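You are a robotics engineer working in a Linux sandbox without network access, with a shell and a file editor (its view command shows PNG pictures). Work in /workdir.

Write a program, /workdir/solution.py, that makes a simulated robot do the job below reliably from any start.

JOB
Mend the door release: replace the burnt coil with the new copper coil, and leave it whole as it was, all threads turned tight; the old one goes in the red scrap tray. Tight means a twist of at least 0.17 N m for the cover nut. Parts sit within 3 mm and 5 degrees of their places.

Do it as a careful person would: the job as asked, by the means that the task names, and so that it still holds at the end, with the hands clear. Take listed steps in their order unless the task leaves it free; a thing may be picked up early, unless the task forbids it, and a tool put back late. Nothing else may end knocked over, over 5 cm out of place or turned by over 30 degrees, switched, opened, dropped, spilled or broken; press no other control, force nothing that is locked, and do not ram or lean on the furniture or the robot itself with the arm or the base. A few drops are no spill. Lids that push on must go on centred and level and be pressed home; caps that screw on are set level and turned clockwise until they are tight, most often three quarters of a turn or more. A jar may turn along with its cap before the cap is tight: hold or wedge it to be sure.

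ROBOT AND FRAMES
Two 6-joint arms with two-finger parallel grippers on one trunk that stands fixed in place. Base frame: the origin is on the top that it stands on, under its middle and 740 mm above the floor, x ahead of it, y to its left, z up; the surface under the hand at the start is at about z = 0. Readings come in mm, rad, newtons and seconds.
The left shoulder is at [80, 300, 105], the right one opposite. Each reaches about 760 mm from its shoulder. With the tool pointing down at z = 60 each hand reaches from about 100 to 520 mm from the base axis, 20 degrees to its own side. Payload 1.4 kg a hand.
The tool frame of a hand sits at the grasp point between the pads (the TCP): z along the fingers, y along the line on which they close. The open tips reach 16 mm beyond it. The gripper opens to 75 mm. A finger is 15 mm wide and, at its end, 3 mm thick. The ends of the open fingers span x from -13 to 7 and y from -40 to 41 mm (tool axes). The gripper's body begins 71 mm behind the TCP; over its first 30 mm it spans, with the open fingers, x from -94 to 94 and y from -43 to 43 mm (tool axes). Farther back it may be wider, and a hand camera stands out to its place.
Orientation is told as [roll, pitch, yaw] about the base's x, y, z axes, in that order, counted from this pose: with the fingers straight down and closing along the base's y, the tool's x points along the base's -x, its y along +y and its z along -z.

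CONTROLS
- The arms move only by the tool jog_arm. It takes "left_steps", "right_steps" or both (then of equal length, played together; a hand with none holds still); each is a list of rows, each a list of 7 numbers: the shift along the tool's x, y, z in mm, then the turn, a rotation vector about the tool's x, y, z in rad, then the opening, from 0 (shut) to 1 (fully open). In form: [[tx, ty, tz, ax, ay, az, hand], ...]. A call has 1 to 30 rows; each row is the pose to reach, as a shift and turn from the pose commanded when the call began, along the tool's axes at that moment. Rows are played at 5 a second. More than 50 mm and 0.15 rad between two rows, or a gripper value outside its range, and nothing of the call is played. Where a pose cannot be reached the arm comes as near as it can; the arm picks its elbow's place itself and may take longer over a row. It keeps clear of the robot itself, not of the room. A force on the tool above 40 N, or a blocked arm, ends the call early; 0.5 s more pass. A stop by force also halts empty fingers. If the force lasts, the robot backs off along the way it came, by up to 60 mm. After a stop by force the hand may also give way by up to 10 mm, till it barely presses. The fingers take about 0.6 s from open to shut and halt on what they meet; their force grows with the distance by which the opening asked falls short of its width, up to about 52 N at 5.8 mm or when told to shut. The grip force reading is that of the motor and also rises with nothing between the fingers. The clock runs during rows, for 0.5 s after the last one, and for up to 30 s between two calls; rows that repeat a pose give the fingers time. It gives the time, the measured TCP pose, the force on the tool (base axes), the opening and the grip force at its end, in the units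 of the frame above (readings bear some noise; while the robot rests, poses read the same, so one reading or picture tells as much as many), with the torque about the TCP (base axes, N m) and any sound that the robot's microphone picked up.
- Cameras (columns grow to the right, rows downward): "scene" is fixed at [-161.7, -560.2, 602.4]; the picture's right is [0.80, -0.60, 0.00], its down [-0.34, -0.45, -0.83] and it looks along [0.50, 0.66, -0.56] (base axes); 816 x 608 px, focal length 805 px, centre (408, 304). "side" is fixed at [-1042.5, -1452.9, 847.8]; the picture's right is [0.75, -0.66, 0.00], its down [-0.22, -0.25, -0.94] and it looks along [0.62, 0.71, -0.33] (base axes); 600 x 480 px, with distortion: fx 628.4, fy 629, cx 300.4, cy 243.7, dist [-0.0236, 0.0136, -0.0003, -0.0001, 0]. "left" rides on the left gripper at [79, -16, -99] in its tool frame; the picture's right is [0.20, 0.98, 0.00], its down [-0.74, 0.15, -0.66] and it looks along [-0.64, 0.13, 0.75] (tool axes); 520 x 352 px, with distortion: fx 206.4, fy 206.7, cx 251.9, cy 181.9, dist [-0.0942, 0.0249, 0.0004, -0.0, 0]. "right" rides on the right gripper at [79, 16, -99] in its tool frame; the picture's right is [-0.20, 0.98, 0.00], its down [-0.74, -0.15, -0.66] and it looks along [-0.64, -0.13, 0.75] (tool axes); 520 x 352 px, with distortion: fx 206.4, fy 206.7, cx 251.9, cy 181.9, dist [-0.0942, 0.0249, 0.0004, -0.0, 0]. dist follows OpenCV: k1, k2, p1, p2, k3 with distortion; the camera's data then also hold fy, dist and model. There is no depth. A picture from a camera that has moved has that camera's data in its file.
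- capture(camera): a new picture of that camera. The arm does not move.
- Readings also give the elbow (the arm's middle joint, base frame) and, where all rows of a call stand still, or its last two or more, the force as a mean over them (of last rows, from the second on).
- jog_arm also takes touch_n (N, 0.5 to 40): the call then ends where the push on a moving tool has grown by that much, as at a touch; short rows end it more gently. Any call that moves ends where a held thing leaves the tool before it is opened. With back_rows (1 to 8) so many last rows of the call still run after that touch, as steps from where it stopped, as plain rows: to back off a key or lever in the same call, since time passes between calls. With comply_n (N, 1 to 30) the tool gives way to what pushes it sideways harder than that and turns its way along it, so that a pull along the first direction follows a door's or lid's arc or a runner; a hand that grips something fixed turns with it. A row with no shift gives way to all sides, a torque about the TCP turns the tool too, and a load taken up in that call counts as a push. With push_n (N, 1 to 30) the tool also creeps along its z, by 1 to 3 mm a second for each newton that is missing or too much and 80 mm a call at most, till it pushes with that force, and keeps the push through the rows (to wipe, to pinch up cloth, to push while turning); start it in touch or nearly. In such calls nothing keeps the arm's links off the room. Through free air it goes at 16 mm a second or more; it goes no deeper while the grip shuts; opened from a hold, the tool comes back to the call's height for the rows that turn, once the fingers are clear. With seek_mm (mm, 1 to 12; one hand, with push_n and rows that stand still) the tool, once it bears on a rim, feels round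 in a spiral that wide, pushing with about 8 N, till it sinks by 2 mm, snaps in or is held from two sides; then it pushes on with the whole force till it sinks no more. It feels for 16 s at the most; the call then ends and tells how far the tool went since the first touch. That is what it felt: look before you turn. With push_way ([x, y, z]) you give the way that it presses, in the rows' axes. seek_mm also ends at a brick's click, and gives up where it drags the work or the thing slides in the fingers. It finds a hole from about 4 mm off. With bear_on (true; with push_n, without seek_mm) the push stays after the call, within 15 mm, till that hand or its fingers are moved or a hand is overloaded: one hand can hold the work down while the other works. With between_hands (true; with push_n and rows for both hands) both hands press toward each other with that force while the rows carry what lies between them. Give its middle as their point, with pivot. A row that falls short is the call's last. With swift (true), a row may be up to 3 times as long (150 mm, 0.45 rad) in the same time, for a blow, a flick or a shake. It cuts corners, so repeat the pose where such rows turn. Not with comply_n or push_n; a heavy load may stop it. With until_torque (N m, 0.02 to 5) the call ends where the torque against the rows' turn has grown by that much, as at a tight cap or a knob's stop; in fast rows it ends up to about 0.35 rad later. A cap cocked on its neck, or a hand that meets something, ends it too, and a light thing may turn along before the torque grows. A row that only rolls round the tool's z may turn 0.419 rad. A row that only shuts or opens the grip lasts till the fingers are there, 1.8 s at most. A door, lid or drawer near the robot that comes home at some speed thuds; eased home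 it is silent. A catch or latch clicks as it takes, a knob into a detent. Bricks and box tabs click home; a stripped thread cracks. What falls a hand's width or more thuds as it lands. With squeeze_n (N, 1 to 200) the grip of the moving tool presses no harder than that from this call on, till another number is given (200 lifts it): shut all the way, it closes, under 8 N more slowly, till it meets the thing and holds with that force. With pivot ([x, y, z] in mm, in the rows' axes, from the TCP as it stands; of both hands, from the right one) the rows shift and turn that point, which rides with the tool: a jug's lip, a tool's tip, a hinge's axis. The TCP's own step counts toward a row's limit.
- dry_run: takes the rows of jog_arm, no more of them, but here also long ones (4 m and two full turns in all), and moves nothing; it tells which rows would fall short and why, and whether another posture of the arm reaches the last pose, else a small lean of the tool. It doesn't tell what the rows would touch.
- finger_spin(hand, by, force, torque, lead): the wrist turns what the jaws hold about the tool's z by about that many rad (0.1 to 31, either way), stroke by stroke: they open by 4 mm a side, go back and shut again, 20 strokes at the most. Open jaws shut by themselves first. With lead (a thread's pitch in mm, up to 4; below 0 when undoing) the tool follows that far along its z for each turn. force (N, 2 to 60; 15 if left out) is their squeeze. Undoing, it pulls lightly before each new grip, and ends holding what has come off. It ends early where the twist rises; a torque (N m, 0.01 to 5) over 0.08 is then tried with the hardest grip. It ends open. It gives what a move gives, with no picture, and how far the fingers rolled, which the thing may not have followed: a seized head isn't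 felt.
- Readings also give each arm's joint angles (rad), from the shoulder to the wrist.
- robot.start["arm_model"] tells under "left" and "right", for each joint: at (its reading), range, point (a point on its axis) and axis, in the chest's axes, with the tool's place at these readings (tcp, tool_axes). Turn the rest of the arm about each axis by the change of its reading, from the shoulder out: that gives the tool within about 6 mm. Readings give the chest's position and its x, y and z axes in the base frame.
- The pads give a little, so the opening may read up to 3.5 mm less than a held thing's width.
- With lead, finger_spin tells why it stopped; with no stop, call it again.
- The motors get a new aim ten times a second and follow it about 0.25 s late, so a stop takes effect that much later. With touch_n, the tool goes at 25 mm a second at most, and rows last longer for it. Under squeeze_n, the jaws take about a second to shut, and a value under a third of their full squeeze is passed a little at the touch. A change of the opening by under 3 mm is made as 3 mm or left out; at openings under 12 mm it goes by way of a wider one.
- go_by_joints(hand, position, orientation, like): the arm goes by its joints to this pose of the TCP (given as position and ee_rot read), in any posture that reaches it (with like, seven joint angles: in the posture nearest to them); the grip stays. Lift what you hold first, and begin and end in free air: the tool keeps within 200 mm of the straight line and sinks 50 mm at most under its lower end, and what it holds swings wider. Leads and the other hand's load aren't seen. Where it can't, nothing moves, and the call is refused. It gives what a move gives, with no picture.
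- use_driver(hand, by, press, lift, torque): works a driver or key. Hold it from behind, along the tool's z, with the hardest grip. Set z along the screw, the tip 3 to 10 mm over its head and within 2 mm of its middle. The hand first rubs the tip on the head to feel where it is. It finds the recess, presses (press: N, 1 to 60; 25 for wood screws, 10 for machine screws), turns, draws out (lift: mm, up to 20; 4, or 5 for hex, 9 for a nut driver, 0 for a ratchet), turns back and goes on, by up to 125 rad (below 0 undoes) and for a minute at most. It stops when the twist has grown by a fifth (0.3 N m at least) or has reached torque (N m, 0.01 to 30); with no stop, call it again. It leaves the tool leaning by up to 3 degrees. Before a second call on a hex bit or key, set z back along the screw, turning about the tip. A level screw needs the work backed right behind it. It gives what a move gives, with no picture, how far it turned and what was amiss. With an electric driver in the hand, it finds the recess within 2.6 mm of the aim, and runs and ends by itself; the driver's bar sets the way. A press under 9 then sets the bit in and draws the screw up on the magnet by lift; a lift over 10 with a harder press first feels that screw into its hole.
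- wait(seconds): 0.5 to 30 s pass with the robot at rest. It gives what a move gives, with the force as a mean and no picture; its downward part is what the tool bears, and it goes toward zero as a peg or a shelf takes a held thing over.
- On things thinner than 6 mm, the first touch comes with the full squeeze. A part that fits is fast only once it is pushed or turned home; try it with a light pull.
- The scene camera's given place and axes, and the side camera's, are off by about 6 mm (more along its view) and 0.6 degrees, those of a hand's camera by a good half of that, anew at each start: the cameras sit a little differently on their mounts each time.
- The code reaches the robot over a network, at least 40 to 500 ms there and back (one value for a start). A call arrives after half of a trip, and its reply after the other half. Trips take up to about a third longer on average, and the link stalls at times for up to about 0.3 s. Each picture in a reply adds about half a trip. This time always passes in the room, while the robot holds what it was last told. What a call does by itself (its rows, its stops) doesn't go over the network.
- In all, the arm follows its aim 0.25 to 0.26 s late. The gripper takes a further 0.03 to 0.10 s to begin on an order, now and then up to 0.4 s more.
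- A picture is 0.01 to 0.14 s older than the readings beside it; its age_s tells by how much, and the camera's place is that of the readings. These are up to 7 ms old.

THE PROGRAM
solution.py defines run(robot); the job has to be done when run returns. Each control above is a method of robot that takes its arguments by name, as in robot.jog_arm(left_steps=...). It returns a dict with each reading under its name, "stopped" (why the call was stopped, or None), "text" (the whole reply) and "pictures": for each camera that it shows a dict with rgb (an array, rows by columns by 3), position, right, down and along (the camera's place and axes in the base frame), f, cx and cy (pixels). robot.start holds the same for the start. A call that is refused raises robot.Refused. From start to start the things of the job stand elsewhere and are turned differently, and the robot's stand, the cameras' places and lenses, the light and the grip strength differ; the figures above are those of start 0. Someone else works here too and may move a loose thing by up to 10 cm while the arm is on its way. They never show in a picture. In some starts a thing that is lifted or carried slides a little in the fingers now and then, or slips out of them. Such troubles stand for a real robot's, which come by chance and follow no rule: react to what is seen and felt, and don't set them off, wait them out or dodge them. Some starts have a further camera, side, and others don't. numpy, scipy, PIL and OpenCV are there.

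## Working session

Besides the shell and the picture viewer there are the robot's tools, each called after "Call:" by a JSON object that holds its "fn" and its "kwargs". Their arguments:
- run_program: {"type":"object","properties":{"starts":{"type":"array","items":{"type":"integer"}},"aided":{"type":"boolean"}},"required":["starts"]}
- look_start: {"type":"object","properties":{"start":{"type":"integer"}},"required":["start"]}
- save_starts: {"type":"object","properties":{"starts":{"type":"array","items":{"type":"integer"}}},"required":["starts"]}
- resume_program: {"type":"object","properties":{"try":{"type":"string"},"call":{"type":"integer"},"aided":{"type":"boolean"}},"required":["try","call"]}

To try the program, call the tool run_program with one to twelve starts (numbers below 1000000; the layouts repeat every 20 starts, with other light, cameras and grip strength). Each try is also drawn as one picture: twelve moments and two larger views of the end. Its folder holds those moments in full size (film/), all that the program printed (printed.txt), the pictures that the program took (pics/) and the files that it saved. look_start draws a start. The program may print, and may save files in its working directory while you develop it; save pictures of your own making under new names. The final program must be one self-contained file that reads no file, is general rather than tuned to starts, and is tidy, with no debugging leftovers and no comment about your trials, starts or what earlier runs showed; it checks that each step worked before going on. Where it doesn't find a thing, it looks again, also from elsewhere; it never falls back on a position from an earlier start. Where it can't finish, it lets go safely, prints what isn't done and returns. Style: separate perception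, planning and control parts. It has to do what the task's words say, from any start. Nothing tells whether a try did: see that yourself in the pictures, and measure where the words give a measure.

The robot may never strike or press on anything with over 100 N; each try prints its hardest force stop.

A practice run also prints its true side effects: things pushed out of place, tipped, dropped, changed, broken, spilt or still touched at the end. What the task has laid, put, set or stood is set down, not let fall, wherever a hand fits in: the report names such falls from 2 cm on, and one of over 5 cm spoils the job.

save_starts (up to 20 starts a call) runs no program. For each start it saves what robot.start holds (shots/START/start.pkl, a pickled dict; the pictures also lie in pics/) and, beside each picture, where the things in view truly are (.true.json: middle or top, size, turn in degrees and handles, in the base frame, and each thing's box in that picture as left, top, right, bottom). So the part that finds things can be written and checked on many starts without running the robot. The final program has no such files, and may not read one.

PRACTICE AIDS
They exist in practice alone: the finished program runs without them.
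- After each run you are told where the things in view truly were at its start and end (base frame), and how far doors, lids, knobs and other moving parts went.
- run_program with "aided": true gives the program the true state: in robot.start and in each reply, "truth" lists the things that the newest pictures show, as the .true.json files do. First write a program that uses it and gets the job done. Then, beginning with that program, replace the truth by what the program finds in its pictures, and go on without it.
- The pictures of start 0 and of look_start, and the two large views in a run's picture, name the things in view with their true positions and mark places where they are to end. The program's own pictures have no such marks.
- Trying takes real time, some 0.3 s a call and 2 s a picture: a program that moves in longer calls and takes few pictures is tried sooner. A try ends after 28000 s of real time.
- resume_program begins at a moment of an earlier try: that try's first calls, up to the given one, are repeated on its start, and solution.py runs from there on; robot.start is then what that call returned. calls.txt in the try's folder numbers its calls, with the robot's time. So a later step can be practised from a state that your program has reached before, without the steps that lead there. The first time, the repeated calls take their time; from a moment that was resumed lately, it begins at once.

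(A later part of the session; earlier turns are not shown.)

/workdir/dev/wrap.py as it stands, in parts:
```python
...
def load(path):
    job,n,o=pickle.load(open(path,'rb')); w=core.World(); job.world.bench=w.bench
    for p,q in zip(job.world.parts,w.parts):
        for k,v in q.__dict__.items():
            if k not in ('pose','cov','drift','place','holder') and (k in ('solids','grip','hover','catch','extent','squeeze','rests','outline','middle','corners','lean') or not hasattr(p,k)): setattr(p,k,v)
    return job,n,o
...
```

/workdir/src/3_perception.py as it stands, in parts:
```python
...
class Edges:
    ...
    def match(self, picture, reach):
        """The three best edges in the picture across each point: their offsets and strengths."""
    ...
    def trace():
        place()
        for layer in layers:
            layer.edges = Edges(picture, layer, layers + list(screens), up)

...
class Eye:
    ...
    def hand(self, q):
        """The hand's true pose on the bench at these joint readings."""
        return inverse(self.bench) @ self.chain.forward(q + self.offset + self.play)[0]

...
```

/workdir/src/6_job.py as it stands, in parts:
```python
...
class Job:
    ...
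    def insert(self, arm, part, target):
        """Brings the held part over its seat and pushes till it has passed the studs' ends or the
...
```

```bash
cd /workdir; cat > dev/t59.py <<'EOF'
import sys,glob,pickle; import numpy as np
sys.path.insert(0,'/workdir/dev'); import wrap,core
r=sys.argv[1]; lo,hi=int(sys.argv[2]),int(sys.argv[3]); last=None
for f in sorted(glob.glob(f'runs/{r}/look_*.pkl')):
    n=int(f[-8:-4])
    if lo<=n<=hi:
        s=pickle.load(open(f,'rb')); o=s['origin']
        row=[(t['name'][:12],tuple((np.array(t['centre'])-o).astype(int).tolist()),t['yaw'],t['tilt']) for t in s['truth'] if t['name'] in ('cover nut','repair board')]
        H=s['eye'].hand(s['q'])
        if row!=last: print(n,'hand',H[:3,3].round(),row)
        last=row
EOF
python dev/t59.py 032_start196 90 430; echo; python dev/t59.py 029_start139 80 600 | head -40
```

```text
94 hand [  0. 104.  64.] [('cover nut', (1, 104, 55), 64.0, 0), ('cover nut', (0, -32, 70), -90.0, 0), ('repair board', (20, -10, 8), -90.0, 0)]
97 hand [  2. 102.  25.] [('cover nut', (3, 103, 16), 65.0, 0), ('cover nut', (0, -32, 70), -90.0, 0), ('repair board', (20, -10, 8), -90.0, 0)]
112 hand [ -1. -32.  80.] [('cover nut', (3, 103, 16), 65.0, 0), ('cover nut', (0, -32, 71), 144.0, 0), ('repair board', (20, -10, 8), -90.0, 0)]
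123 hand [ -2. -31.  81.] [('cover nut', (3, 103, 16), 65.0, 0), ('cover nut', (0, -32, 71), 19.0, 0), ('repair board', (20, -10, 8), -90.0, 0)]
130 hand [ -1. -31.  81.] [('cover nut', (3, 103, 16), 65.0, 0), ('cover nut', (0, -32, 72), -107.0, 0), ('repair board', (20, -10, 8), -90.0, 0)]
137 hand [ -0. -32.  81.] [('cover nut', (3, 103, 16), 65.0, 0), ('cover nut', (0, -32, 73), 128.0, 0), ('repair board', (20, -10, 8), -90.0, 0)]
144 hand [  0. -33.  83.] [('cover nut', (3, 103, 16), 65.0, 0), ('cover nut', (0, -32, 73), 3.0, 0), ('repair board', (20, -10, 8), -90.0, 0)]
151 hand [ -1. -32.  84.] [('cover nut', (3, 103, 16), 65.0, 0), ('cover nut', (0, -32, 74), -122.0, 0), ('repair board', (20, -10, 8), -90.0, 0)]
159 hand [ -0. -31.  85.] [('cover nut', (3, 103, 16), 65.0, 0), ('cover nut', (0, -32, 75), 111.0, 0), ('repair board', (20, -10, 8), -90.0, 0)]
167 hand [  0. -33.  86.] [('cover nut', (3, 103, 16), 65.0, 0), ('cover nut', (0, -32, 75), -13.0, 0), ('repair board', (20, -10, 8), -90.0, 0)]
175 hand [ -0. -32.  87.] [('cover nut', (3, 103, 16), 65.0, 0), ('cover nut', (0, -32, 76), -138.0, 0), ('repair board', (20, -10, 8), -90.0, 0)]
181 hand [-82. -30.  67.] [('cover nut', (3, 103, 16), 65.0, 0), ('cover nut', (-80, -31, 54), 96.0, 1), ('repair board', (20, -10, 8), -90.0, 0)]
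184 hand [-82. -29.  25.] [('cover nut', (3, 103, 16), 65.0, 0), ('cover nut', (-80, -29, 16), 96.0, 0), ('repair board', (20, -10, 8), -90.0, 0)]
388 hand [-1.  1. 50.] [('cover nut', (5, 104, 10), 64.0, 0), ('cover nut', (-80, -29, 16), 96.0, 0), ('repair board', (20, -10, 8), -90.0, 0)]

80 hand [ 1. 33. 87.] [('cover nut', (1, 32, 75), -37.0, 0), ('cover nut', (1, -32, 70), -90.0, 0), ('repair board', (20, -10, 8), -90.0, 0)]
88 hand [ 1. 33. 87.] [('cover nut', (1, 32, 76), -166.0, 0), ('cover nut', (1, -32, 70), -90.0, 0), ('repair board', (20, -10, 8), -90.0, 0)]
97 hand [  2. 103. 135.] [('cover nut', (-1, 85, 16), 65.0, 0), ('cover nut', (0, -32, 70), -90.0, 0), ('repair board', (20, -10, 8), -90.0, 0)]
110 hand [-2. 84. 53.] [('cover nut', (0, 85, 39), 65.0, 0), ('cover nut', (0, -32, 70), -90.0, 0), ('repair board', (20, -10, 8), -90.0, 0)]
112 hand [  0. 101.  42.] [('cover nut', (-1, 101, 30), 65.0, 0), ('cover nut', (0, -32, 70), -90.0, 0), ('repair board', (20, -10, 8), -90.0, 0)]
115 hand [  0. 100.  27.] [('cover nut', (1, 101, 16), 65.0, 0), ('cover nut', (0, -32, 70), -90.0, 0), ('repair board', (20, -10, 8), -90.0, 0)]
130 hand [  0. -31.  81.] [('cover nut', (1, 101, 16), 65.0, 0), ('cover nut', (0, -32, 71), 146.0, 0), ('repair board', (20, -10, 8), -90.0, 0)]
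141 hand [  0. -32.  82.] [('cover nut', (1, 101, 16), 65.0, 0), ('cover nut', (0, -32, 71), 20.0, 0), ('repair board', (20, -10, 8), -90.0, 0)]
148 hand [  1. -34.  82.] [('cover nut', (1, 101, 16), 65.0, 0), ('cover nut', (0, -32, 72), -105.0, 0), ('repair board', (20, -10, 8), -90.0, 0)]
155 hand [  0. -32.  84.] [('cover nut', (1, 101, 16), 65.0, 0), ('cover nut', (0, -32, 73), 130.0, 0), ('repair board', (20, -10, 8), -90.0, 0)]
162 hand [ -0. -32.  84.] [('cover nut', (1, 101, 16), 65.0, 0), ('cover nut', (0, -32, 73), 4.0, 0), ('repair board', (20, -10, 8), -90.0, 0)]
169 hand [ -0. -32.  86.] [('cover nut', (1, 101, 16), 65.0, 0), ('cover nut', (0, -32, 74), -123.0, 0), ('repair board', (20, -10, 8), -90.0, 0)]
177 hand [  0. -33.  86.] [('cover nut', (1, 101, 16), 65.0, 0), ('cover nut', (0, -32, 75), 111.0, 0), ('repair board', (20, -10, 8), -90.0, 0)]
185 hand [  1. -33.  86.] [('cover nut', (1, 101, 16), 65.0, 0), ('cover nut', (0, -32, 75), -13.0, 0), ('repair board', (20, -10, 8), -90.0, 0)]
193 hand [  1. -33.  88.] [('cover nut', (1, 101, 16), 65.0, 0), ('cover nut', (0, -32, 76), -137.0, 0), ('repair board', (20, -10, 8), -90.0, 0)]
203 hand [-81. -28. 136.] [('cover nut', (1, 101, 16), 65.0, 0), ('cover nut', (-46, -35, 16), 97.0, 0), ('repair board', (20, -10, 8), -90.0, 0)]
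218 hand [-54. -34.  95.] [('cover nut', (1, 101, 16), 65.0, 0), ('cover nut', (-46, -33, 84), 97.0, 1), ('repair board', (20, -10, 8), -90.0, 0)]
220 hand [-88. -27.  44.] [('cover nut', (1, 101, 16), 65.0, 0), ('cover nut', (-78, -26, 33), 98.0, 1), ('repair board', (20, -10, 8), -90.0, 0)]
223 hand [-89. -28.  27.] [('cover nut', (1, 101, 16), 65.0, 0), ('cover nut', (-79, -28, 16), 97.0, 1), ('repair board', (20, -10, 8), -90.0, 0)]
226 hand [-103.  -29.   53.] [('cover nut', (1, 101, 16), 65.0, 0), ('cover nut', (-78, -28, 16), 97.0, 0), ('repair board', (20, -10, 8), -90.0, 0)]
333 hand [-0. -1. 48.] [('cover nut', (3, 102, 9), 64.0, 0), ('cover nut', (-78, -28, 16), 97.0, 0), ('repair board', (20, -10, 8), -90.0, 0)]
343 hand [-68.  57.  42.] [('cover nut', (3, 102, 8), 64.0, 0), ('cover nut', (-78, -28, 16), 97.0, 0), ('repair board', (20, -10, 9), -90.0, 0)]
351 hand [-1. -1. 83.] [('cover nut', (1, 101, 9), 64.0, 5), ('cover nut', (-80, -29, 17), 97.0, 0), ('repair board', (18, -10, 9), -90.0, 0)]
353 hand [ 1. -1. 67.] [('cover nut', (3, 102, 9), 60.0, 5), ('cover nut', (-78, -28, 17), 97.0, 0), ('repair board', (20, -10, 9), -90.0, 0)]
356 hand [-1. -2. 87.] [('cover nut', (0, 101, 9), 54.0, 5), ('cover nut', (-80, -29, 18), 97.0, 0), ('repair board', (18, -10, 10), -90.0, 0)]
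358 hand [99. 33. 82.] [('cover nut', (1, 102, 9), 49.0, 5), ('cover nut', (-80, -28, 18), 97.0, 0), ('repair board', (18, -9, 10), -90.0, 0)]
360 hand [96. 30. 40.] [('cover nut', (2, 103, 9), 45.0, 5), ('cover nut', (-80, -27, 18), 97.0, 0), ('repair board', (19, -8, 10), -90.0, 0)]
363 hand [96. 30. 51.] [('cover nut', (6, 104, 9), 38.0, 5), ('cover nut', (-76, -26, 18), 96.0, 0), ('repair board', (22, -8, 11), -90.0, 0)]
365 hand [ -3.  -0. 111.] [('cover nut', (8, 105, 9), 33.0, 5), ('cover nut', (-75, -25, 19), 96.0, 0), ('repair board', (23, -7, 11), -91.0, 0)]
367 hand [-1. -1. 76.] [('cover nut', (5, 104, 9), 29.0, 5), ('cover nut', (-77, -25, 19), 97.0, 0), ('repair board', (21, -8, 11), -90.0, 0)]
369 hand [-1. -1. 78.] [('cover nut', (3, 105, 9), 26.0, 5), ('cover nut', (-79, -25, 19), 97.0, 0), ('repair board', (20, -7, 11), -90.0, 0)]
371 hand [ 0. -0. 81.] [('cover nut', (4, 106, 9), 22.0, 6), ('cover nut', (-78, -24, 19), 97.0, 0), ('repair board', (20, -6, 11), -90.0, 0)]
373 hand [ 0.  1. 82.] [('cover nut', (8, 108, 9), 18.0, 5), ('cover nut', (-75, -22, 19), 96.0, 0), ('repair board', (23, -4, 11), -91.0, 0)]
375 hand [-1.  0. 81.] [('cover nut', (10, 107, 9), 14.0, 5), ('cover nut', (-74, -22, 19), 96.0, 0), ('repair board', (25, -5, 11), -91.0, 0)]
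377 hand [-1. -0. 81.] [('cover nut', (9, 107, 9), 10.0, 5), ('cover nut', (-75, -23, 19), 96.0, 0), ('repair board', (24, -6, 11), -91.0, 0)]
379 hand [-0.  0. 60.] [('cover nut', (7, 107, 9), 7.0, 5), ('cover nut', (-76, -22, 19), 96.0, 0), ('repair board', (22, -5, 11), -91.0, 0)]
381 hand [ 1.  0. 51.] [('cover nut', (7, 108, 9), 3.0, 6), ('cover nut', (-76, -21, 19), 96.0, 0), ('repair board', (23, -4, 11), -91.0, 0)]
384 hand [-1. -0. 92.] [('cover nut', (9, 108, 9), -3.0, 5), ('cover nut', (-75, -21, 19), 96.0, 0), ('repair board', (24, -4, 11), -91.0, 0)]
386 hand [  1. 105.  94.] [('cover nut', (13, 110, 9), -10.0, 5), ('cover nut', (-72, -18, 19), 96.0, 0), ('repair board', (27, -2, 11), -91.0, 0)]
389 hand [ -0. 103. 134.] [('cover nut', (8, 110, 9), -16.0, 6), ('cover nut', (-76, -19, 19), 96.0, 0), ('repair board', (23, -2, 11), -91.0, 0)]Exception ignored on flushing sys.stdout:
BrokenPipeError: [Errno 32] Broken pipe
```

```bash
cd /workdir; awk -F'[][]' '$2>=378 && $2<=391' runs/032_start196/trace.txt | grep -v "track" | cut -c1-230; echo; awk -F'[][]' '$2>=324 && $2<=337' runs/029_start139/trace.txt | grep -v "track" | cut -c1-230
```

```text
[378] look (-1.3 3.1 76.9)(0.4 0.9 90.0) jump (-0.1 0.2 0.4) bench:0.93/48 nutB:0.89/34 cover:0.90/53HELD(-0.3 0.2 -29.3)(-0.2 0.7 -180.0)at(-1.7 2.4 47.6)(-0.6 -0.2 -89.9)err(0.5 -0.6 0.6)tilt1 0.7s
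[378] > approach right (-0.1 3.1 80.3)(-0.2 0.7 90.0) 
[379]     jog_arm right 9  t 1092.4 w 53.7 F [8.7, 11.2, 1.6] Mz -0.08 
[380] look (0.8 3.6 80.2)(-0.4 0.8 90.0) jump (0.0 -0.3 -0.2) bench:0.94/49 nutB:0.87/34 cover:0.88/53HELD(-0.3 0.2 -29.3)(-0.2 0.7 -180.0)at(0.8 2.9 50.9)(0.3 -0.1 -89.9)err(-0.3 -0.1 0.9)tilt1 0.6s
[380] > press right 23.90
[381]     jog_arm right 10  t 1095.9 w 53.7 F [7.6, 10.4, 3.4] Mz -0.09 
[382] look (0.5 3.0 64.0)(-0.8 0.3 90.0) jump (0.4 0.0 0.3) bench:0.91/44 nutB:0.89/35 cover:0.88/53HELD(-0.3 0.2 -29.3)(-0.2 0.7 -180.0)at(0.7 2.6 34.7)(0.6 0.4 -90.0)err(-0.6 -0.5 0.7)tilt1 0.7s
[382] > rub right (0.1 0.6 58.3)(-0.2 0.7 90.0) 2.20
[383]     jog_arm right 28  t 1103.0 w 53.7 F [-6.4, -8.8, -5.0] Mz -0.05 
[384] look (-0.0 0.6 53.0)(0.3 0.9 89.8) jump (1.5 0.9 0.5) bench:0.90/39 nutB:0.89/36 cover:0.84/34HELD(-0.2 0.2 -29.4)(-0.2 0.7 180.0)at(-0.4 -0.1 23.7)(-0.5 -0.2 -90.2)err(-0.3 -0.0 0.7) 0.8s
[384] > press right 8.67
[385]     jog_arm right 5  t 1105.5 w 53.7 F [-1.0, -1.5, 0.4] Mz -0.08 
[386] look (0.0 0.8 52.9)(0.3 0.8 89.9) jump (-0.9 -0.5 0.3) bench:0.89/39 nutB:0.87/36 cover:0.89/31HELD(-0.2 0.2 -29.4)(-0.1 0.8 180.0)at(-0.4 0.2 23.6)(-0.5 -0.1 -90.2)err(-0.2 0.2 0.6) 0.8s
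[386] > press right 13.56
[387]     jog_arm right 7  t 1108.4 w 53.7 F [6.8, 7.7, 9.6] Mz -0.04 
[388] look (-0.6 -0.1 50.0)(0.4 0.9 89.9) jump (0.5 -0.6 0.4) bench:0.89/42 nutB:0.92/35 cover:0.90/35HELD(-0.3 0.2 -29.4)(-0.1 1.0 180.0)at(-1.0 -0.8 20.5)(-0.5 0.0 -90.1)err(0.2 -0.8 0.6) 0.6s
[389]     jog_arm right 4  t 1110.8 w 74.7 F [2.7, 2.7, 0.8] Mz -0.03 
[389] > travel  right (-0.9 -1.0 49.7)(0.4 1.2 89.8)
[390]     jog_arm right 10  t 1113.8 w 74.7 F [-8.2, -9.8, -4.4] Mz -0.01 
[391] look (0.2 0.9 93.9)(0.2 0.6 89.9) jump (0.3 1.5 -0.3) bench:0.92/59 nutA:0.23/18err(-1.7 0.1 6.0) nutB:0.87/34 cover:0.93/68 0.6s
[391] CHECKPOINT step 12 call 391
[391] STEP 12 screw a cover nut on tight
[391] > plan_turning  nutA
[391] < plan_turning <left -2.76 1.29>
[391] > start_nut  left nutA -2.76
[391] > find  nutA
[391] > plan_pick   nutA 
[391] < plan_pick <0.60 left (0.0 0.0 19.5)(0.0 0.0 -60.0) 44.70>
[391] > pick  nutA left (0.0 0.0 19.5)(0.0 0.0 -60.0) 44.70
[391] > rest  right
[391] > travel  right (-59.4 -337.3 150.9)(-0.0 -0.0 0.8) 75.00

[324]     jog_arm left 6  t 855.2 w 25.7 F [-8.5, 11.3, -6.8] Mz 0.08 
[325] look (1.4 1.4 111.1)(-0.2 0.6 -90.4) jump (1.4 1.7 -2.4) bench:0.83/289 nutA:0.75/9 nutB:0.89/32 cover:0.97/107 bar:0.95/81 coil:0.79/56HELD(-0.2 -0.1 -27.7)(0.2 -0.6 0.4)at(1.2 1.9 83.4)(-0.1 -0.0 -90.0)err(0.2 -0.1 -0.0)ti
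[325] > settle  left coil   0.90
[325] > approach left (0.2 -0.5 58.7)(-0.2 0.6 -90.4) 
[326]     jog_arm left 11  t 858.5 w 25.7 F [-1.0, -2.6, 3.1] Mz 0.07 
[327] look (-2.2 -1.8 58.4)(-0.1 0.6 -90.7) jump (-1.7 0.2 0.3) bench:0.68/209 nutB:0.88/35 cover:0.93/86 bar:0.95/80 coil:0.82/73HELD(-0.3 -0.1 -27.5)(0.3 -0.6 0.5)at(-2.3 -1.2 30.9)(0.2 -0.0 -90.2)err(-0.4 -0.2 -0.5)tilt1 0.5s
[327] > approach left (0.2 -0.6 58.5)(-0.3 0.6 -90.5) 
[328]     jog_arm left 9  t 861.2 w 25.7 F [-0.8, -1.1, 3.5] Mz 0.1 
[329] look (0.2 -0.9 58.6)(-0.1 0.4 -90.6) jump (-0.0 -0.0 0.0) bench:0.69/203 nutB:0.90/35 cover:0.92/87 bar:0.95/81 coil:0.83/69HELD(-0.4 -0.1 -27.4)(0.3 -0.7 0.6)at(0.1 -0.4 31.2)(0.2 -0.3 -90.1)err(0.0 -0.3 -0.2)tilt1 0.8s
[329] > press left 10.68
[330]     jog_arm left 6  t 863.5 w 25.7 F [-1.9, 0.1, 2.5] Mz 0.09 
[331] look (0.1 -0.9 47.8)(-0.3 0.5 -90.6) jump (-0.2 -0.2 0.1) bench:0.70/188 nutB:0.90/37 cover:0.91/85 bar:0.95/82 coil:0.82/60HELD(-0.5 -0.1 -27.2)(0.4 -0.6 0.6)at(-0.2 -0.1 20.5)(0.1 -0.2 -90.0)err(-0.2 -0.1 0.1)tilt1 0.4s
[331] > press left 5.55
[332]     jog_arm left 4  t 865.2 w 25.7 F [2.2, -4.7, 8.7] Mz 0.06 
[333] look (0.1 -0.9 47.7)(-0.4 0.5 -90.6) jump (0.2 0.0 0.2) bench:0.69/188 nutB:0.90/37 cover:0.90/85 bar:0.95/82 coil:0.82/59HELD(-0.6 -0.1 -27.1)(0.4 -0.6 0.7)at(-0.1 -0.0 20.7)(0.0 -0.1 -89.9)err(-0.1 -0.0 0.2)tilt1 0.5s
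[334]     jog_arm left 4  t 867.2 w 46.8 F [-1.9, 2.0, -0.6] Mz 0.03 
[334] > travel  left (0.3 -0.8 48.5)(-0.3 0.5 -90.6)
[335]     jog_arm left 8  t 869.4 w 46.8 F [-0.3, 0.6, -4.7] Mz -0.01 
[336] look (0.7 -1.4 75.9)(-0.4 0.7 -90.6) jump (0.2 -0.9 -1.6) bench:0.84/266 nutB:0.89/34 cover:0.96/120 bar:0.95/82 coil:0.89/83 0.4s
[336] CHECKPOINT step 10 call 336
[336] STEP 10 fit the retainer bar
[336] > find  bar
[336] > plan_pick   bar 
[336] < plan_pick <0.26 left (0.0 0.0 20.0)(0.0 0.0 0.0) 37.00>
[336] > pick  bar left (0.0 0.0 20.0)(0.0 0.0 0.0) 37.00
[336] > travel  left (-67.2 56.4 28.0)(0.0 0.0 -89.6) 37.00
[337]     jog_arm left 11  t 872.6 w 36.7 F [6.0, -5.9, 1.2] Mz -0.05 
```

```bash
cd /workdir; grep -n "INJECT" runs/032_start182/trace.txt | cut -c1-110; awk -F'[][]' '$2>=560 && $2<=612' runs/032_start182/trace.txt | grep -v "jog_arm" | sed -E 's/ (nutA|nutB|cover|tray|burnt):[0-9.]+\/[0-9]+(err\([^)]*\))?//g' | cut -c1-170 | tail -62
```

```text
195:[85] INJECT drop cover nut at (0.5 47.5 86.1)(-0.0 -0.3 75.0)
399:[183] INJECT drop cover at (1.2 0.2 38.0)(0.4 0.0 -90.4)
629:[254] INJECT drop burnt coil at (0.8 -0.5 47.0)(0.2 -0.0 -89.8)
878:[336] INJECT drop new coil at (16.5 256.8 35.0)(90.1 -0.1 119.2)
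[589] look (-72.8 -10.0 28.1)(0.1 0.0 -91.6) jump (0.0 0.1 0.1) bench:0.80/269 bar:0.88/125 coil:0.71/83 0.2s
[589] < settle RAISED the left hand does not settle at the retainer bar
[589] < pick RAISED the left hand does not settle at the retainer bar
[589] > recover 
[589] RECOVER step 10 call 589
[589] > travel  left (-72.8 -10.0 28.1)(0.1 0.0 -91.6)
[590]     track left run (-1 -27 -53 80 0 -1) err (23 -6 -0 -1 3 4) lag (-23 -4 -38 26 -3 -4) mm (-4.2 -2.5 1.3)
[590] > find  tray
[590] > find  coil
[590] > find  burnt
[590] > find  bar
[590] > find  cover
[590] > find  nutB
[590] > find  nutA
[590] > find  bar
[590] > plan_pick   bar 
[590] < plan_pick <6.12 left (0.0 0.0 20.0)(0.0 0.0 0.0) 37.00>
[590] > plan_pick   bar
[590] < plan_pick <0.43 right (0.0 0.0 20.0)(0.0 0.0 180.0) 37.00>
[590] > pick  bar right (0.0 0.0 20.0)(0.0 0.0 180.0) 37.00
[590] > rest  left
[590] > travel  left (48.6 217.6 151.3)(-0.1 -0.7 -0.4) 75.00
[591]     track left run (-1359 165 -337 -4 5 252) err (-1 -0 16 -26 17 -4) lag (-16 31 -55 7 1 22) mm (2.2 3.6 -4.3)
[591] > travel  right (-68.8 -7.9 28.0)(0.0 0.0 89.8) 37.00
[592]     track right run (1447 923 -968 -47 -19 -141) err (4 11 -12 7 -7 1) lag (4 7 -9 -28 -7 -17) mm (-2.7 1.5 -1.6)
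[593] look (-70.8 -8.6 65.0)(0.4 0.5 89.8) jump (0.7 -2.2 1.4) bench:0.74/171 bar:0.93/125 coil:0.75/74 0.2s
[593] > settle  right bar   2.00
[593] > approach right (-68.6 -7.9 28.0)(0.0 0.0 89.9) 
[594]     track right run (-12 20 156 -160 -20 -20) err (-2 -2 -1 -0 5 -0) lag (-5 24 14 -20 -17 -15) mm (1.6 -0.1 0.9)
[595] look (-68.6 -7.1 29.0)(-0.3 -0.2 90.1) jump (-1.6 0.9 0.1) bench:0.66/149 bar:0.88/129 coil:0.70/49 0.2s
[596] > travel  right (-68.7 -7.4 29.4)(-0.5 -0.2 90.1)
[597]     track right run (0 -3 -50 53 0 0) err (-2 0 12 -3 -0 -2) lag (2 -32 -31 27 0 2) mm (0.1 -2.4 -2.8)
[598] look (-68.7 -8.6 39.0)(-0.3 0.2 90.2) jump (-0.2 1.2 -1.7) bench:0.74/171 bar:0.87/77HELD(-0.5 0.0 -21.1)(0.3 0.1 179.7)at(-68.7 -9.2 17.9)(0.6 -0.1 -90.2)err(-0.7 
[598] > park  bar 
[598] > plan_parking  right bar 
[598] < plan_parking (-68.3 -4.5 8.0)(0.0 0.0 -90.2)
[598] > travel  right (-68.1 -3.9 29.1)(0.3 0.1 90.2)
[599]     track right run (-3 27 -63 38 -11 -3) err (1 -22 18 -8 7 -1) lag (-8 37 -39 33 -20 -15) mm (0.7 -1.3 4.6)
[600] look (-67.6 -5.3 49.3)(-0.3 -0.6 90.3) jump (-0.2 -0.1 1.6) bench:0.73/176 bar:0.92/77HELD(-0.6 0.0 -20.9)(0.7 0.1 179.6)at(-67.5 -5.7 28.4)(0.9 0.6 -90.0)err(-0.6 
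[601]     track right run (-3 28 2 -15 -13 -1) err (-2 -12 -4 -0 3 3) lag (-6 32 4 -22 -17 -3) mm (1.7 1.4 5.7)
[601] > put_down  right bar (-68.3 -4.5 8.0)(0.0 0.0 -90.2)
[601] > press right 13.00
[603] look (-65.3 -1.9 29.6)(0.2 -1.0 89.9) jump (0.5 -0.9 0.0) bench:0.73/152 bar:0.90/77HELD(-0.7 0.0 -20.7)(0.8 0.0 179.6)at(-65.4 -2.3 8.9)(0.5 1.0 -90.5)err(-0.5 -0.
[604] > travel  right (-65.0 -2.3 30.1)(0.1 -1.0 89.9)
[605]     track right run (-0 -2 -64 66 0 -0) err (1 2 -15 3 0 1) lag (-1 -34 -10 23 -0 -1) mm (0.5 2.6 2.5)
[606] look (-64.5 0.9 48.3)(0.1 -1.5 89.9) jump (0.0 0.7 -1.3) bench:0.74/163 bar:0.91/131 coil:0.66/83 0.2s
[606] > find  bar
[606] > plan_pick   bar 
[606] < plan_pick <0.52 left (0.0 0.0 20.0)(0.0 0.0 0.0) 37.00>
[606] > pick  bar left (0.0 0.0 20.0)(0.0 0.0 0.0) 37.00
[606] > rest  right
[606] > travel  right (22.5 -445.3 152.3)(0.0 -0.3 -0.9) 75.00
[607]     track right run (-1439 54 -98 -1 13 146) err (-2 8 1 2 12 3) lag (-5 14 -22 23 -1 12) mm (-0.7 -2.3 -1.5)
[607] > travel  left (-65.6 -2.5 28.0)(0.0 0.0 -90.5) 37.00
[608]     track left run (1294 168 32 -247 -27 -276) err (14 -4 9 -3 -6 11) lag (-18 34 -9 -15 -5 -24) mm (-4.5 -0.2 -1.3)
[609] look (-69.0 -2.2 80.6)(-0.2 0.0 -90.2) jump (1.1 0.5 0.0) bench:0.85/266 bar:0.97/121 coil:0.76/75 0.2s
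[609] > settle  left bar   2.00
[609] > approach left (-65.6 -2.6 28.0)(0.0 0.0 -90.5) 
[610]     track left run (-12 66 155 -222 -20 -20) err (26 1 -1 1 3 3) lag (-43 30 -0 -17 -17 -30) mm (-4.8 -2.3 0.0)
[611] look (-71.2 -5.5 27.9)(0.1 0.1 -92.1) jump (-0.9 -0.6 -0.1) bench:0.80/259 bar:0.92/122 coil:0.66/70 0.2s
[611] > approach left (-65.6 -2.7 28.0)(0.0 0.0 -90.4) 
[612]     track left run (-30 22 42 -64 -20 -20) err (24 1 4 1 -4 -1) lag (-41 30 -4 -17 -12 -27) mm (-5.8 -1.0 -1.0)
```

```bash
cd /workdir; grep -n -E "track left|go_by_joints left|left.*(stopped|reach|\[')|RAISED" runs/032_start182/trace.txt | awk -F'[][]' '$2>=320 && $2<=470' | grep -v "< pick\|< fetch" | cut -d: -f2- | cut -c1-200 | head -70
```

```text
[321]     track left run (1 -38 -89 127 0 1) err (0 -14 5 7 -0 -10) lag (-0 -11 -33 15 0 10) mm (-2.2 -0.3 1.6)
[322]     track left run (-128 108 -366 273 -5 925) err (6 -3 5 0 -1 -9) lag (-14 25 -34 20 -14 22) mm (-0.6 -1.5 -0.3)
[324]     track left run (113 2 269 -250 10 -887) err (5 -5 17 2 -6 -7) lag (3 28 -6 -14 16 1) mm (-4.3 -2.9 -3.0)
[326]     track left run (-271 -18 16 2 11 1739) err (0 -2 7 -0 -5 -14) lag (-9 -20 -0 -12 16 29) mm (-1.9 -1.4 -1.1)
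[328]     track left run (47 350 -231 182 16 -398) err (4 -8 15 -13 -0 -7) lag (3 31 -45 34 12 2) mm (-0.9 -1.1 -1.5)
[330]     track left run (-12 29 34 -55 -20 -20) err (6 -0 11 1 4 -5) lag (-15 25 -5 -14 -20 1) mm (-3.2 -1.9 -1.2)
[332]     track left run (-12 21 34 -55 -20 -20) err (5 -3 4 2 3 -1) lag (-17 28 -4 -16 -21 0) mm (-1.3 -1.3 0.5)
[335]     track left run (0 -20 -32 52 0 0) err (2 10 2 -17 -0 -1) lag (-2 -31 -35 41 0 1) mm (2.4 0.4 -4.4)
[337] < travel RAISED the new coil slipped out of the left hand
[337] < park RAISED the new coil slipped out of the left hand
[339]     track left run (1 -43 -85 128 0 1) err (1 -6 0 2 -1 -4) lag (-1 -17 -33 25 1 4) mm (-0.3 -0.2 1.2)
[340]     track left run (113 -314 37 -40 -16 -376) err (-8 -16 1 11 -6 -12) lag (13 -6 5 -23 -9 9) mm (-3.4 -0.1 2.7)
[342]     track left run (107 86 204 -280 7 -893) err (5 1 8 4 -3 1) lag (2 24 -3 -19 15 -2) mm (-2.8 -2.2 -2.0)
[344]     track left run (-288 -22 20 1 8 1718) err (5 -5 8 -1 -1 -7) lag (-14 -14 -4 -15 13 25) mm (-1.6 -1.9 -0.7)
[346]     track left run (50 366 -204 141 18 -421) err (4 -0 6 -4 -1 -2) lag (2 25 -40 30 13 0) mm (-0.7 -1.5 -1.1)
[348]     track left run (-12 22 34 -56 -20 -20) err (-1 -2 2 -1 -1 -2) lag (-14 28 -4 -13 -18 2) mm (-0.4 -0.1 -0.0)
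[351]     track left run (0 -21 -31 52 0 0) err (3 3 9 -15 1 -1) lag (-3 -20 -44 42 -1 1) mm (0.6 -0.4 -3.4)
[353]     track left run (4 -147 182 -43 -3 4) err (-1 4 6 -10 2 -3) lag (6 -23 -3 -6 -16 23) mm (-0.3 0.7 -2.5)
[355]     track left run (2 2 13 -19 -2 5) err (-2 0 5 -8 5 -6) lag (2 24 -4 -6 -5 25) mm (-0.5 1.4 -1.5)
[359]     track left run (1 -50 -78 128 0 1) err (1 -0 -4 6 -0 0) lag (-1 -19 -33 24 0 -0) mm (-0.1 -0.3 1.1)
[360]     track left run (104 -329 36 -40 -19 -373) err (-4 -12 -2 11 -4 -7) lag (10 -7 2 -23 -10 6) mm (-2.6 -0.4 2.8)
[362]     track left run (155 -80 322 -248 6 -845) err (-5 -9 -5 14 -3 -2) lag (11 -7 6 -28 16 3) mm (-1.7 0.1 2.8)
[364]     track left run (-331 -22 26 -6 7 1668) err (-1 0 -5 6 -1 -13) lag (-9 -15 6 -23 14 32) mm (-0.6 0.3 1.2)
[366]     track left run (78 677 -366 306 37 -439) err (6 0 -0 -4 2 3) lag (1 24 -36 33 10 -3) mm (1.0 -0.7 -0.7)
[368]     track left run (-12 28 24 -52 -20 -20) err (3 -3 7 -4 9 -1) lag (-13 28 -4 -13 -23 1) mm (-1.4 0.4 -0.5)
[371]     track left run (0 -27 -22 49 0 0) err (5 19 -6 -18 -0 1) lag (-5 -34 -30 47 0 -1) mm (3.7 0.5 -6.0)
[373]     track left run (182 -1154 836 -921 170 142) err (-5 -18 1 25 -23 -3) lag (11 -1 2 -42 35 25) mm (-3.9 -3.6 0.4)
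[375]     track left run (7 23 16 -57 25 3) err (-3 -0 4 23 -14 -0) lag (10 24 -1 -44 30 23) mm (-5.6 -3.0 -3.7)
[379]     track left run (3 29 -457 464 1 2) err (5 -2 3 9 -1 -5) lag (2 26 -37 24 1 28) mm (-2.2 -1.6 -1.4)
[380]     track left run (47 578 -390 380 25 -441) err (-0 -3 8 5 2 -3) lag (7 28 -43 26 16 3) mm (-3.1 -0.2 -0.8)
[382]     track left run (150 -107 342 -240 -2 -850) err (7 -12 7 -2 -1 3) lag (-0 -3 -5 -23 1 -2) mm (-0.8 -1.8 0.6)
[384]     track left run (-320 -31 28 2 0 1691) err (-1 1 -2 -7 2 -9) lag (-8 -14 2 -18 -2 31) mm (1.4 1.7 -0.1)
[386]     track left run (313 -97 195 -105 1 -1781) err (1 -4 6 -6 -5 1) lag (5 -9 -5 -17 -9 -0) mm (-0.0 -1.0 -0.7)
[388]     track left run (-12 21 46 -67 -20 -20) err (4 -4 3 -0 1 -1) lag (-13 30 -3 -22 -14 2) mm (-0.1 -0.7 0.2)
[390]     track left run (-12 21 46 -67 -20 -20) err (3 -1 2 -3 2 1) lag (-14 29 -3 -19 -15 -0) mm (0.4 -0.2 -0.1)
[393]     track left run (0 -20 -43 62 0 0) err (0 -2 1 11 -1 -2) lag (-0 -10 -38 20 1 2) mm (-2.8 -0.4 0.2)
[395]     track left run (1058 280 -470 1 -6 600) err (25 -6 8 -34 -13 22) lag (-20 31 -45 12 -0 2) mm (-4.2 -10.2 -2.0)
[397]     track left run (-12 41 174 -191 -20 -20) err (19 -4 10 -5 -5 16) lag (-29 31 -11 -13 -9 -16) mm (-6.0 -1.9 -1.5)
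[399]     track left run (-12 20 46 -60 -20 -20) err (17 -5 4 -3 1 11) lag (-34 33 -6 -12 -12 -19) mm (-3.8 -2.5 0.1)
[401]     track left run (-12 20 46 -60 -20 -20) err (15 -1 2 1 -4 2) lag (-32 32 -4 -15 -7 -16) mm (-4.0 -2.1 -0.3)
[403]     track left run (-12 20 46 -60 -20 -20) err (17 -4 5 2 1 4) lag (-34 35 -7 -17 -10 -18) mm (-4.2 -1.1 -0.0)
[405]     track left run (-12 20 46 -60 -20 -20) err (22 2 4 -3 1 10) lag (-39 32 -6 -13 -11 -26) mm (-4.6 -2.9 -1.2)
[407]     track left run (-12 20 46 -60 -20 -20) err (21 1 8 -1 4 2) lag (-38 31 -10 -13 -14 -23) mm (-4.8 -1.2 -1.8)
[409]     track left run (-12 20 46 -60 -20 -20) err (14 -5 8 -3 -5 -5) lag (-31 36 -10 -10 -7 -17) mm (-4.1 -1.5 -1.0)
[411]     track left run (-12 20 46 -60 -20 -20) err (21 5 1 5 2 5) lag (-38 29 -3 -17 -11 -25) mm (-4.9 -1.7 -1.1)
[412] < settle RAISED the left hand does not settle at the new coil
[412] < insert RAISED the left hand does not settle at the new coil
[413]     track left run (-1 -38 -187 225 0 -1) err (16 -0 3 2 -0 -1) lag (-16 -11 -42 26 0 1) mm (-3.7 -1.3 -0.5)
[414]     track left run (323 213 32 -233 -11 323) err (30 -2 9 -10 -2 23) lag (-28 28 -9 -8 -12 -2) mm (-9.5 -2.0 -1.7)
[416]     track left run (-31 4 5 -13 -4 -26) err (25 4 -3 -4 -3 23) lag (-34 23 1 -12 -10 -23) mm (-8.1 -3.4 -0.8)
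[420]     track left run (-1 -34 -89 123 0 -1) err (22 6 -6 1 1 1) lag (-22 -18 -34 27 -1 -1) mm (-5.6 -2.5 -0.6)
[422]     track left run (-221 -129 79 -3 8 1440) err (22 -2 -1 -7 -1 11) lag (-35 -11 -1 -9 19 5) mm (-5.7 -3.6 0.7)
[424]     track left run (76 129 124 -228 7 -924) err (18 -2 -0 -4 -0 22) lag (-21 28 -1 -12 19 -26) mm (-5.7 -2.7 0.3)
[426]     track left run (-1407 129 -220 -4 6 -411) err (-6 -7 10 -15 14 -11) lag (-11 34 -48 1 4 3) mm (0.8 4.4 -1.3)
[430]     track left run (1483 435 -263 -238 -25 -154) err (15 2 -8 4 -3 16) lag (-19 26 -32 -19 -10 -22) mm (-5.2 -2.2 1.1)
[432]     track left run (-12 39 135 -175 -20 -20) err (22 -8 -1 0 3 17) lag (-38 36 -1 -16 -16 -26) mm (-6.3 -2.2 2.4)
[434]     track left run (-27 20 41 -57 -20 -20) err (22 0 2 -3 1 8) lag (-39 32 -3 -12 -15 -26) mm (-6.3 -1.4 -0.6)
[436]     track left run (-12 20 41 -57 -20 -20) err (23 -2 0 0 -1 6) lag (-40 35 -2 -14 -14 -28) mm (-6.7 -1.4 0.5)
[438]     track left run (-12 20 41 -57 -20 -20) err (22 -2 0 1 -1 3) lag (-39 36 -2 -15 -14 -28) mm (-6.4 -1.3 0.6)
[440]     track left run (-12 20 41 -57 -20 -20) err (20 -0 -1 0 -0 1) lag (-37 35 -1 -15 -14 -27) mm (-5.7 -1.4 0.1)
[442]     track left run (-12 20 41 -57 -20 -20) err (18 3 -2 -3 -2 -5) lag (-35 31 -0 -12 -11 -22) mm (-5.1 -2.3 -0.8)
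[444]     track left run (-12 20 41 -57 -20 -20) err (18 1 1 -2 5 -1) lag (-35 32 -2 -12 -17 -23) mm (-4.3 -1.0 -0.5)
[446]     track left run (-12 20 41 -57 -20 -20) err (21 1 -0 1 -4 0) lag (-38 32 -1 -14 -11 -24) mm (-6.6 -1.3 -0.2)
[447] < settle RAISED the left hand does not settle at the new coil
[448]     track left run (-1 -30 -83 113 0 -1) err (23 2 -1 1 4 4) lag (-23 -15 -37 27 -4 -4) mm (-6.1 -1.3 -0.4)
[449]     track left run (-44 14 78 -93 0 -2) err (17 -7 1 3 -2 1) lag (-33 35 -3 -18 2 -10) mm (-5.4 -0.5 1.8)
[451]     track left run (-12 38 80 -114 -20 -20) err (20 3 -3 2 -1 3) lag (-37 30 2 -16 -12 -27) mm (-5.7 -1.5 -0.1)
[453]     track left run (-12 20 41 -57 -20 -20) err (20 0 -1 1 2 1) lag (-37 31 1 -16 -15 -26) mm (-5.2 -1.2 0.1)
[455]     track left run (-12 20 41 -57 -20 -20) err (23 -2 0 -0 4 5) lag (-40 32 0 -15 -17 -30) mm (-5.9 -1.5 0.4)
[457]     track left run (-12 20 41 -57 -20 -20) err (21 -2 -0 2 -1 -2) lag (-38 33 1 -17 -14 -26) mm (-6.0 -1.1 0.6)
```

```bash
cd /workdir; awk -F'[][]' '$2>=391 && $2<=397' runs/032_start182/trace.txt | cut -c1-260; echo; grep -h -o "\['.*'\]" runs/03[12]*/trace.txt runs/029*/trace.txt | sed 's/-\?[0-9.]\+/N/g' | cut -c1-250 | sort | uniq -c | sort -rn | head -20; grep -n -E "^ *(394|395)\b" runs/032_start182/calls.txt | cut -c1-300; grep -h "track left" runs/032_start182/trace.txt | awk -F'[][]' '$2<330' | awk '{n++; if(n%6==0)print}' | cut -c1-140
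```

```text
[391] look (34.6 249.4 36.2)(0.2 0.0 -63.3) jump (0.1 -0.1 0.3) bench:0.91/30 coil:0.80/100 0.2s
[392]     jog_arm left 4 {'squeeze_n': 28} t 1329.6 w 25.7 F [3.9, 1.0, 1.4] Mz 0.04 
[392] > travel  left (33.4 248.7 35.4)(-0.0 0.3 -63.8)
[393]     jog_arm left 7  t 1331.9 w 25.7 F [-0.5, 1.8, -6.2] Mz 0.05 
[393]     track left run (0 -20 -43 62 0 0) err (0 -2 1 11 -1 -2) lag (-0 -10 -38 20 1 2) mm (-2.8 -0.4 0.2)
[394] look (31.1 248.9 48.2)(-0.5 0.5 -63.6) jump (0.5 0.7 -1.3) bench:0.92/36 coil:0.70/50HELD(1.1 0.1 -27.2)(0.0 0.7 179.8)at(31.4 248.1 21.1)(0.5 0.3 116.2)err(-0.5 -1.8 -1.3) 0.2s
[394] > insert  left coil (0.0 0.0 20.0)(0.0 0.0 90.0)
[394] > travel  left (-0.1 0.8 58.2)(0.0 0.7 -89.8)
[395]     jog_arm left 17  t 1336.9 w 25.7 F [-2.9, 6.9, -5.2] Mz -0.06 
[395]     track left run (1058 280 -470 1 -6 600) err (25 -6 8 -34 -13 22) lag (-20 31 -45 12 -0 2) mm (-4.2 -10.2 -2.0)
[396] look (-4.3 -7.1 110.9)(0.1 -0.6 -90.0) jump (-0.0 2.3 -0.2) bench:0.85/315 nutB:0.86/30 cover:0.96/78 bar:0.96/110 coil:0.79/51HELD(1.2 0.2 -27.2)(-0.1 0.8 180.0)at(-4.1 -8.6 83.7)(-0.3 1.5 90.0)err(0.9 -1.2 -0.7)tilt1 0.6s
[396] > settle  left coil   0.90
[396] > approach left (-0.1 0.8 58.2)(-0.1 0.8 -90.0) 
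[397]     jog_arm left 11  t 1340.7 w 25.7 F [-0.9, -1.4, 1.5] Mz 0.06 
[397]     track left run (-12 41 174 -191 -20 -20) err (19 -4 10 -5 -5 16) lag (-29 31 -11 -13 -9 -16) mm (-6.0 -1.9 -1.5)

     72 ['stopped in row N (left hand): the torque grew by the amount asked; the commanded pose is now the measured one']
     30 ['stopped in row N (right hand): the torque grew by the amount asked; the commanded pose is now the measured one']
      6 ['stopped in row N (left hand): the held thing left the tool; the commanded pose is now the measured one']
      4 ['stopped in row N (right hand): the held thing left the tool; the commanded pose is now the measured one']
      3 ['the left forearm leant on something, up to N N']
      2 ['stopped in row N (left hand): the force on the tool passed its limit at N N (the readings are from after the stop); the commanded pose is now the measured one']
      1 ['the right forearm leant on something, up to N N']
      1 ['stopped in row N (right hand): the force on the tool passed its limit at N N (the readings are from after the stop); the commanded pose is now the measured one']
      1 ['left hand out of reach, approached as far as the arm can: row N (row N: joint N at its end (N is at the shoulder); short by N mm and N rad)']
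      1 ['heard: thud']
394:394 1332.2 s capture
395:395 1336.9 s jog_arm
[21]     track left run (-12 20 92 -105 -20 -20) err (-2 3 1 -2 1 -10) lag (-6 16 16 -21 -17 -5) mm (0.7 -0.2 -0.7)
[42]     track left run (-12 -249 218 31 -0 -3829) err (3 -1 1 -1 3 1) lag (-10 -23 16 21 13 -14) mm (0.2 -0.3 0.2)
[61]     track left run (0 -4 -33 37 0 0) err (-2 5 27 -31 1 -1) lag (2 -27 -47 51 -1 1) mm (0.3 0.4 -7.8)
[77]     track left run (0 -4 -33 37 0 0) err (-4 6 29 -30 1 0) lag (4 -27 -48 51 -1 -0) mm (0.3 1.0 -8.4)
[91]     track left run (174 -159 370 -217 8 -826) err (-2 -6 2 -1 -0 -3) lag (10 -15 13 -22 16 -11) mm (0.0 0.5 0.2)
[109]     track left run (11 -238 253 2 -2 3843) err (1 1 2 -4 -5 -14) lag (7 -20 14 -20 5 29) mm (-1.2 -0.9 -0.5)
[130]     track left run (11 -237 252 2 3 3847) err (4 -2 6 -5 1 -10) lag (4 -20 10 -18 14 25) mm (-1.5 0.0 -1.0)
[148]     track left run (-9 -232 246 2 -4 -3839) err (-4 2 -2 -1 -3 -7) lag (-5 -24 18 -21 -13 -8) mm (0.8 -0.7 -0.1)
[164]     track left run (-9 -234 245 3 -3 -3838) err (-1 -0 -2 4 7 1) lag (-7 -22 19 -25 8 -15) mm (1.2 1.0 0.9)
[179]     track left run (346 -182 226 -63 -0 -2381) err (0 5 -7 -1 2 -2) lag (8 -29 21 -21 12 -12) mm (1.6 -1.6 0.4)
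[194]     track left run (283 4 167 -158 9 -2291) err (6 -13 -33 53 27 19) lag (2 31 49 -76 -12 -32) mm (0.4 3.6 12.4)
[205]     track left run (-12 78 65 -99 -20 -20) err (-2 -74 -62 92 8 8) lag (-6 103 90 -127 -25 -32) mm (0.3 1.6 30.3)
[220]     track left run (240 -28 63 -34 0 -2342) err (-2 7 -3 -3 -1 -5) lag (10 -30 20 -20 -16 -10) mm (1.4 -0.9 -1.2)
[235]     track left run (401 18 133 -118 -0 404) err (-6 -6 1 3 -0 -5) lag (15 20 16 -24 15 19) mm (0.9 1.7 1.2)
[250]     track left run (-234 92 8 -53 -1 -219) err (2 -11 12 1 4 2) lag (-8 27 1 -21 -4 -13) mm (-1.9 2.9 -0.0)
[265]     track left run (263 -16 201 -211 2 -2316) err (-1 4 -0 3 1 3) lag (12 -27 14 -22 13 -14) mm (-0.2 1.0 -0.8)
[280]     track left run (-1417 111 -206 -4 14 86) err (-0 0 1 -16 10 -1) lag (-7 16 -25 0 5 17) mm (3.6 2.1 -0.8)
[324]     track left run (113 2 269 -250 10 -887) err (5 -5 17 2 -6 -7) lag (3 28 -6 -14 16 1) mm (-4.3 -2.9 -3.0)
```

```bash
cd /workdir; cat > dev/t60.py <<'EOF'
import re,glob,numpy as np
allm=[]
for r in sorted(glob.glob('runs/029_*')+glob.glob('runs/03[12]_*')):
    L=open(r+'/trace.txt').read().split('\n'); ctx=None; ev=[]; bad={'left':[], 'right':[]}
    for l in L:
        m=re.match(r'\[(\d+)\] > (travel|approach|turn_nut|comes_away|rub|press|drag)',l)
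        if m: ctx=m.group(2)
        m=re.match(r'\[(\d+)\]\s+track (\w+) run \((.*?)\) err \((.*?)\) lag \((.*?)\) mm \((.*?)\)',l)
        if m and ctx in('travel','approach'):
            run,err,lag,mm=[np.array(m.group(i).split(),float) for i in (3,4,5,6)]
            if ctx=='travel':
                allm.append((np.linalg.norm(mm),np.linalg.norm(mm[:2])))
                if np.linalg.norm(mm[:2])>7: ev.append('%s%s:%.0f'%(m.group(2)[0],m.group(1),np.linalg.norm(mm[:2])))
            else:
                bad[m.group(2)].append((int(m.group(1)),lag[0]-7*np.sign(run[0])))
        if m and ctx=='travel': ctx=None
    out=''
    for s,v in bad.items():
        v=np.array(v)
        if len(v): out+=' %s j1off '%s[0]+','.join('%.0f'%np.median(c[:,1]) for c in np.array_split(v,min(5,len(v))))
    print(r[5:],out,'|',' '.join(ev[:8]))
print(np.percentile(allm,[50,90,95,99],axis=0).round(1),len(allm))
EOF
python dev/t60.py
```

```text
029_start121  l j1off 1,0,-2,0,3 r j1off 3,-1,3,0 | l658:11 r659:7
029_start122  l j1off 0,5,-5,-5,-3 r j1off 0,2,3,5 | l286:9 l360:10
029_start124  l j1off 2,2,0,0,9 r j1off -1,-5,-3,7,8 | 
029_start125  l j1off -2,-2,-2,9,2 r j1off -4,-2,1,1 | l423:13
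029_start131  l j1off 2,-2,-4,-7,-10 r j1off -1,1,0,0,0 | l329:20
029_start132  l j1off 2,0,-1,3,3 r j1off -2,-4,-3,-2,-2 | l2:14 r227:9 r411:8
029_start133  l j1off 0,-2,0,-2,-1 r j1off -3,-1,-3,-3,-0 | 
029_start134  l j1off 9,13,10,9,9 r j1off 2,0,8,-0,3 | l598:11
029_start135  l j1off 3,1,3,2,5 r j1off 0,5,3,2,0 | l585:7
029_start136  l j1off 16,12,16,14,12 r j1off -1,-1,1,1,-4 | l264:10 l510:8 l636:11
029_start138  l j1off -1,0,2,2,-1 r j1off 0,-3,0 | l257:7 l726:10
029_start139  l j1off -1,0,-1,0,-0 r j1off 2,0,2,1,0 | 
031_start141  l j1off 0,1,2,2,2 r j1off -1,0,-1 | l583:11
031_start142  l j1off 0,-3,1,0,0 | 
031_start143  l j1off 2,2,17,21,15 r j1off -2,6,-4,6,-0 | r99:11 r261:9 l745:12
031_start147  l j1off 0,0,1,-0,-2 r j1off -4,-3,-3,-3,-5 | r198:7 l483:8 r514:8
031_start148  l j1off -2,0,2,-0,4 r j1off 2,0,2,0,2 | l687:13
031_start151  l j1off 1,-2,-5,-0,1 r j1off 0,2,0,-2,-2 | l329:11
031_start152  l j1off 1 r j1off -0,1,1,2,-3 | l2:15 r227:8 l228:7
031_start154  l j1off -1,2,-0,-1,-2 r j1off 0,0,3,4,2 | 
031_start158  l j1off -4,-4,-3,1,3 r j1off -2,-18,-18,-22,-23 | l247:8 r538:10 l709:9
031_start161  l j1off 3,-2,0,-2,-3 r j1off 0,0,-8,3,-1 | r238:8 l324:7
031_start162  l j1off -4,-2,-3,-2,-4 | l238:8 l281:9
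031_start172  l j1off 3,2,-3,0,-1 r j1off -1,-4,-5,11,2 | l2:15 r553:13
032_start142  l j1off -1,-2,-2,1,12 | l215:10 l269:8 l706:8
032_start143  l j1off -2,-2,-1,-2,1 r j1off 2,0,-2 | l627:10
032_start151  l j1off 0,-0,-1,-2,8 r j1off 0,0,-2,0,-3 | l738:11
032_start152  l j1off -2,1,-2,-1 r j1off 0,0,-1,0,-4 | l2:15 l245:15
032_start161  l j1off -0,1,-1,-1,9 r j1off 0,2,2,0,0 | l625:12 l645:10
032_start162  l j1off 0,-0,-1,-3,2 | l251:7 l365:7 l372:8 l579:10
032_start181  l j1off 0,0,0,3,7 r j1off 0,-3,-1,1,0 | l406:7 l441:8 l670:12
032_start182  l j1off -7,-31,-32,-32,-31 r j1off 0,-1,-1,1,-1 | l295:14 l395:11 l414:10 r537:8 r704:9
032_start185  l j1off -2,-1,-2,-1,-0 r j1off 1,1,4,0,0 | l808:7 l863:8
032_start192  l j1off -1,-1,0,-1,-1 r j1off -2,-2,-2,-1,-2 | l2:18 r281:9 l288:17 r639:11 r642:8
032_start196  l j1off 0,-3,-1,-2,1 r j1off 1,1,0,1,0 | 
032_start199  l j1off -5,-6,0,0,0 r j1off 1,2,0,5,7 | l367:8 r722:12 r725:10
[[ 2.1  1.3]
 [ 4.8  3.6]
 [ 6.1  4.8]
 [10.6  9.1]] 3673
```

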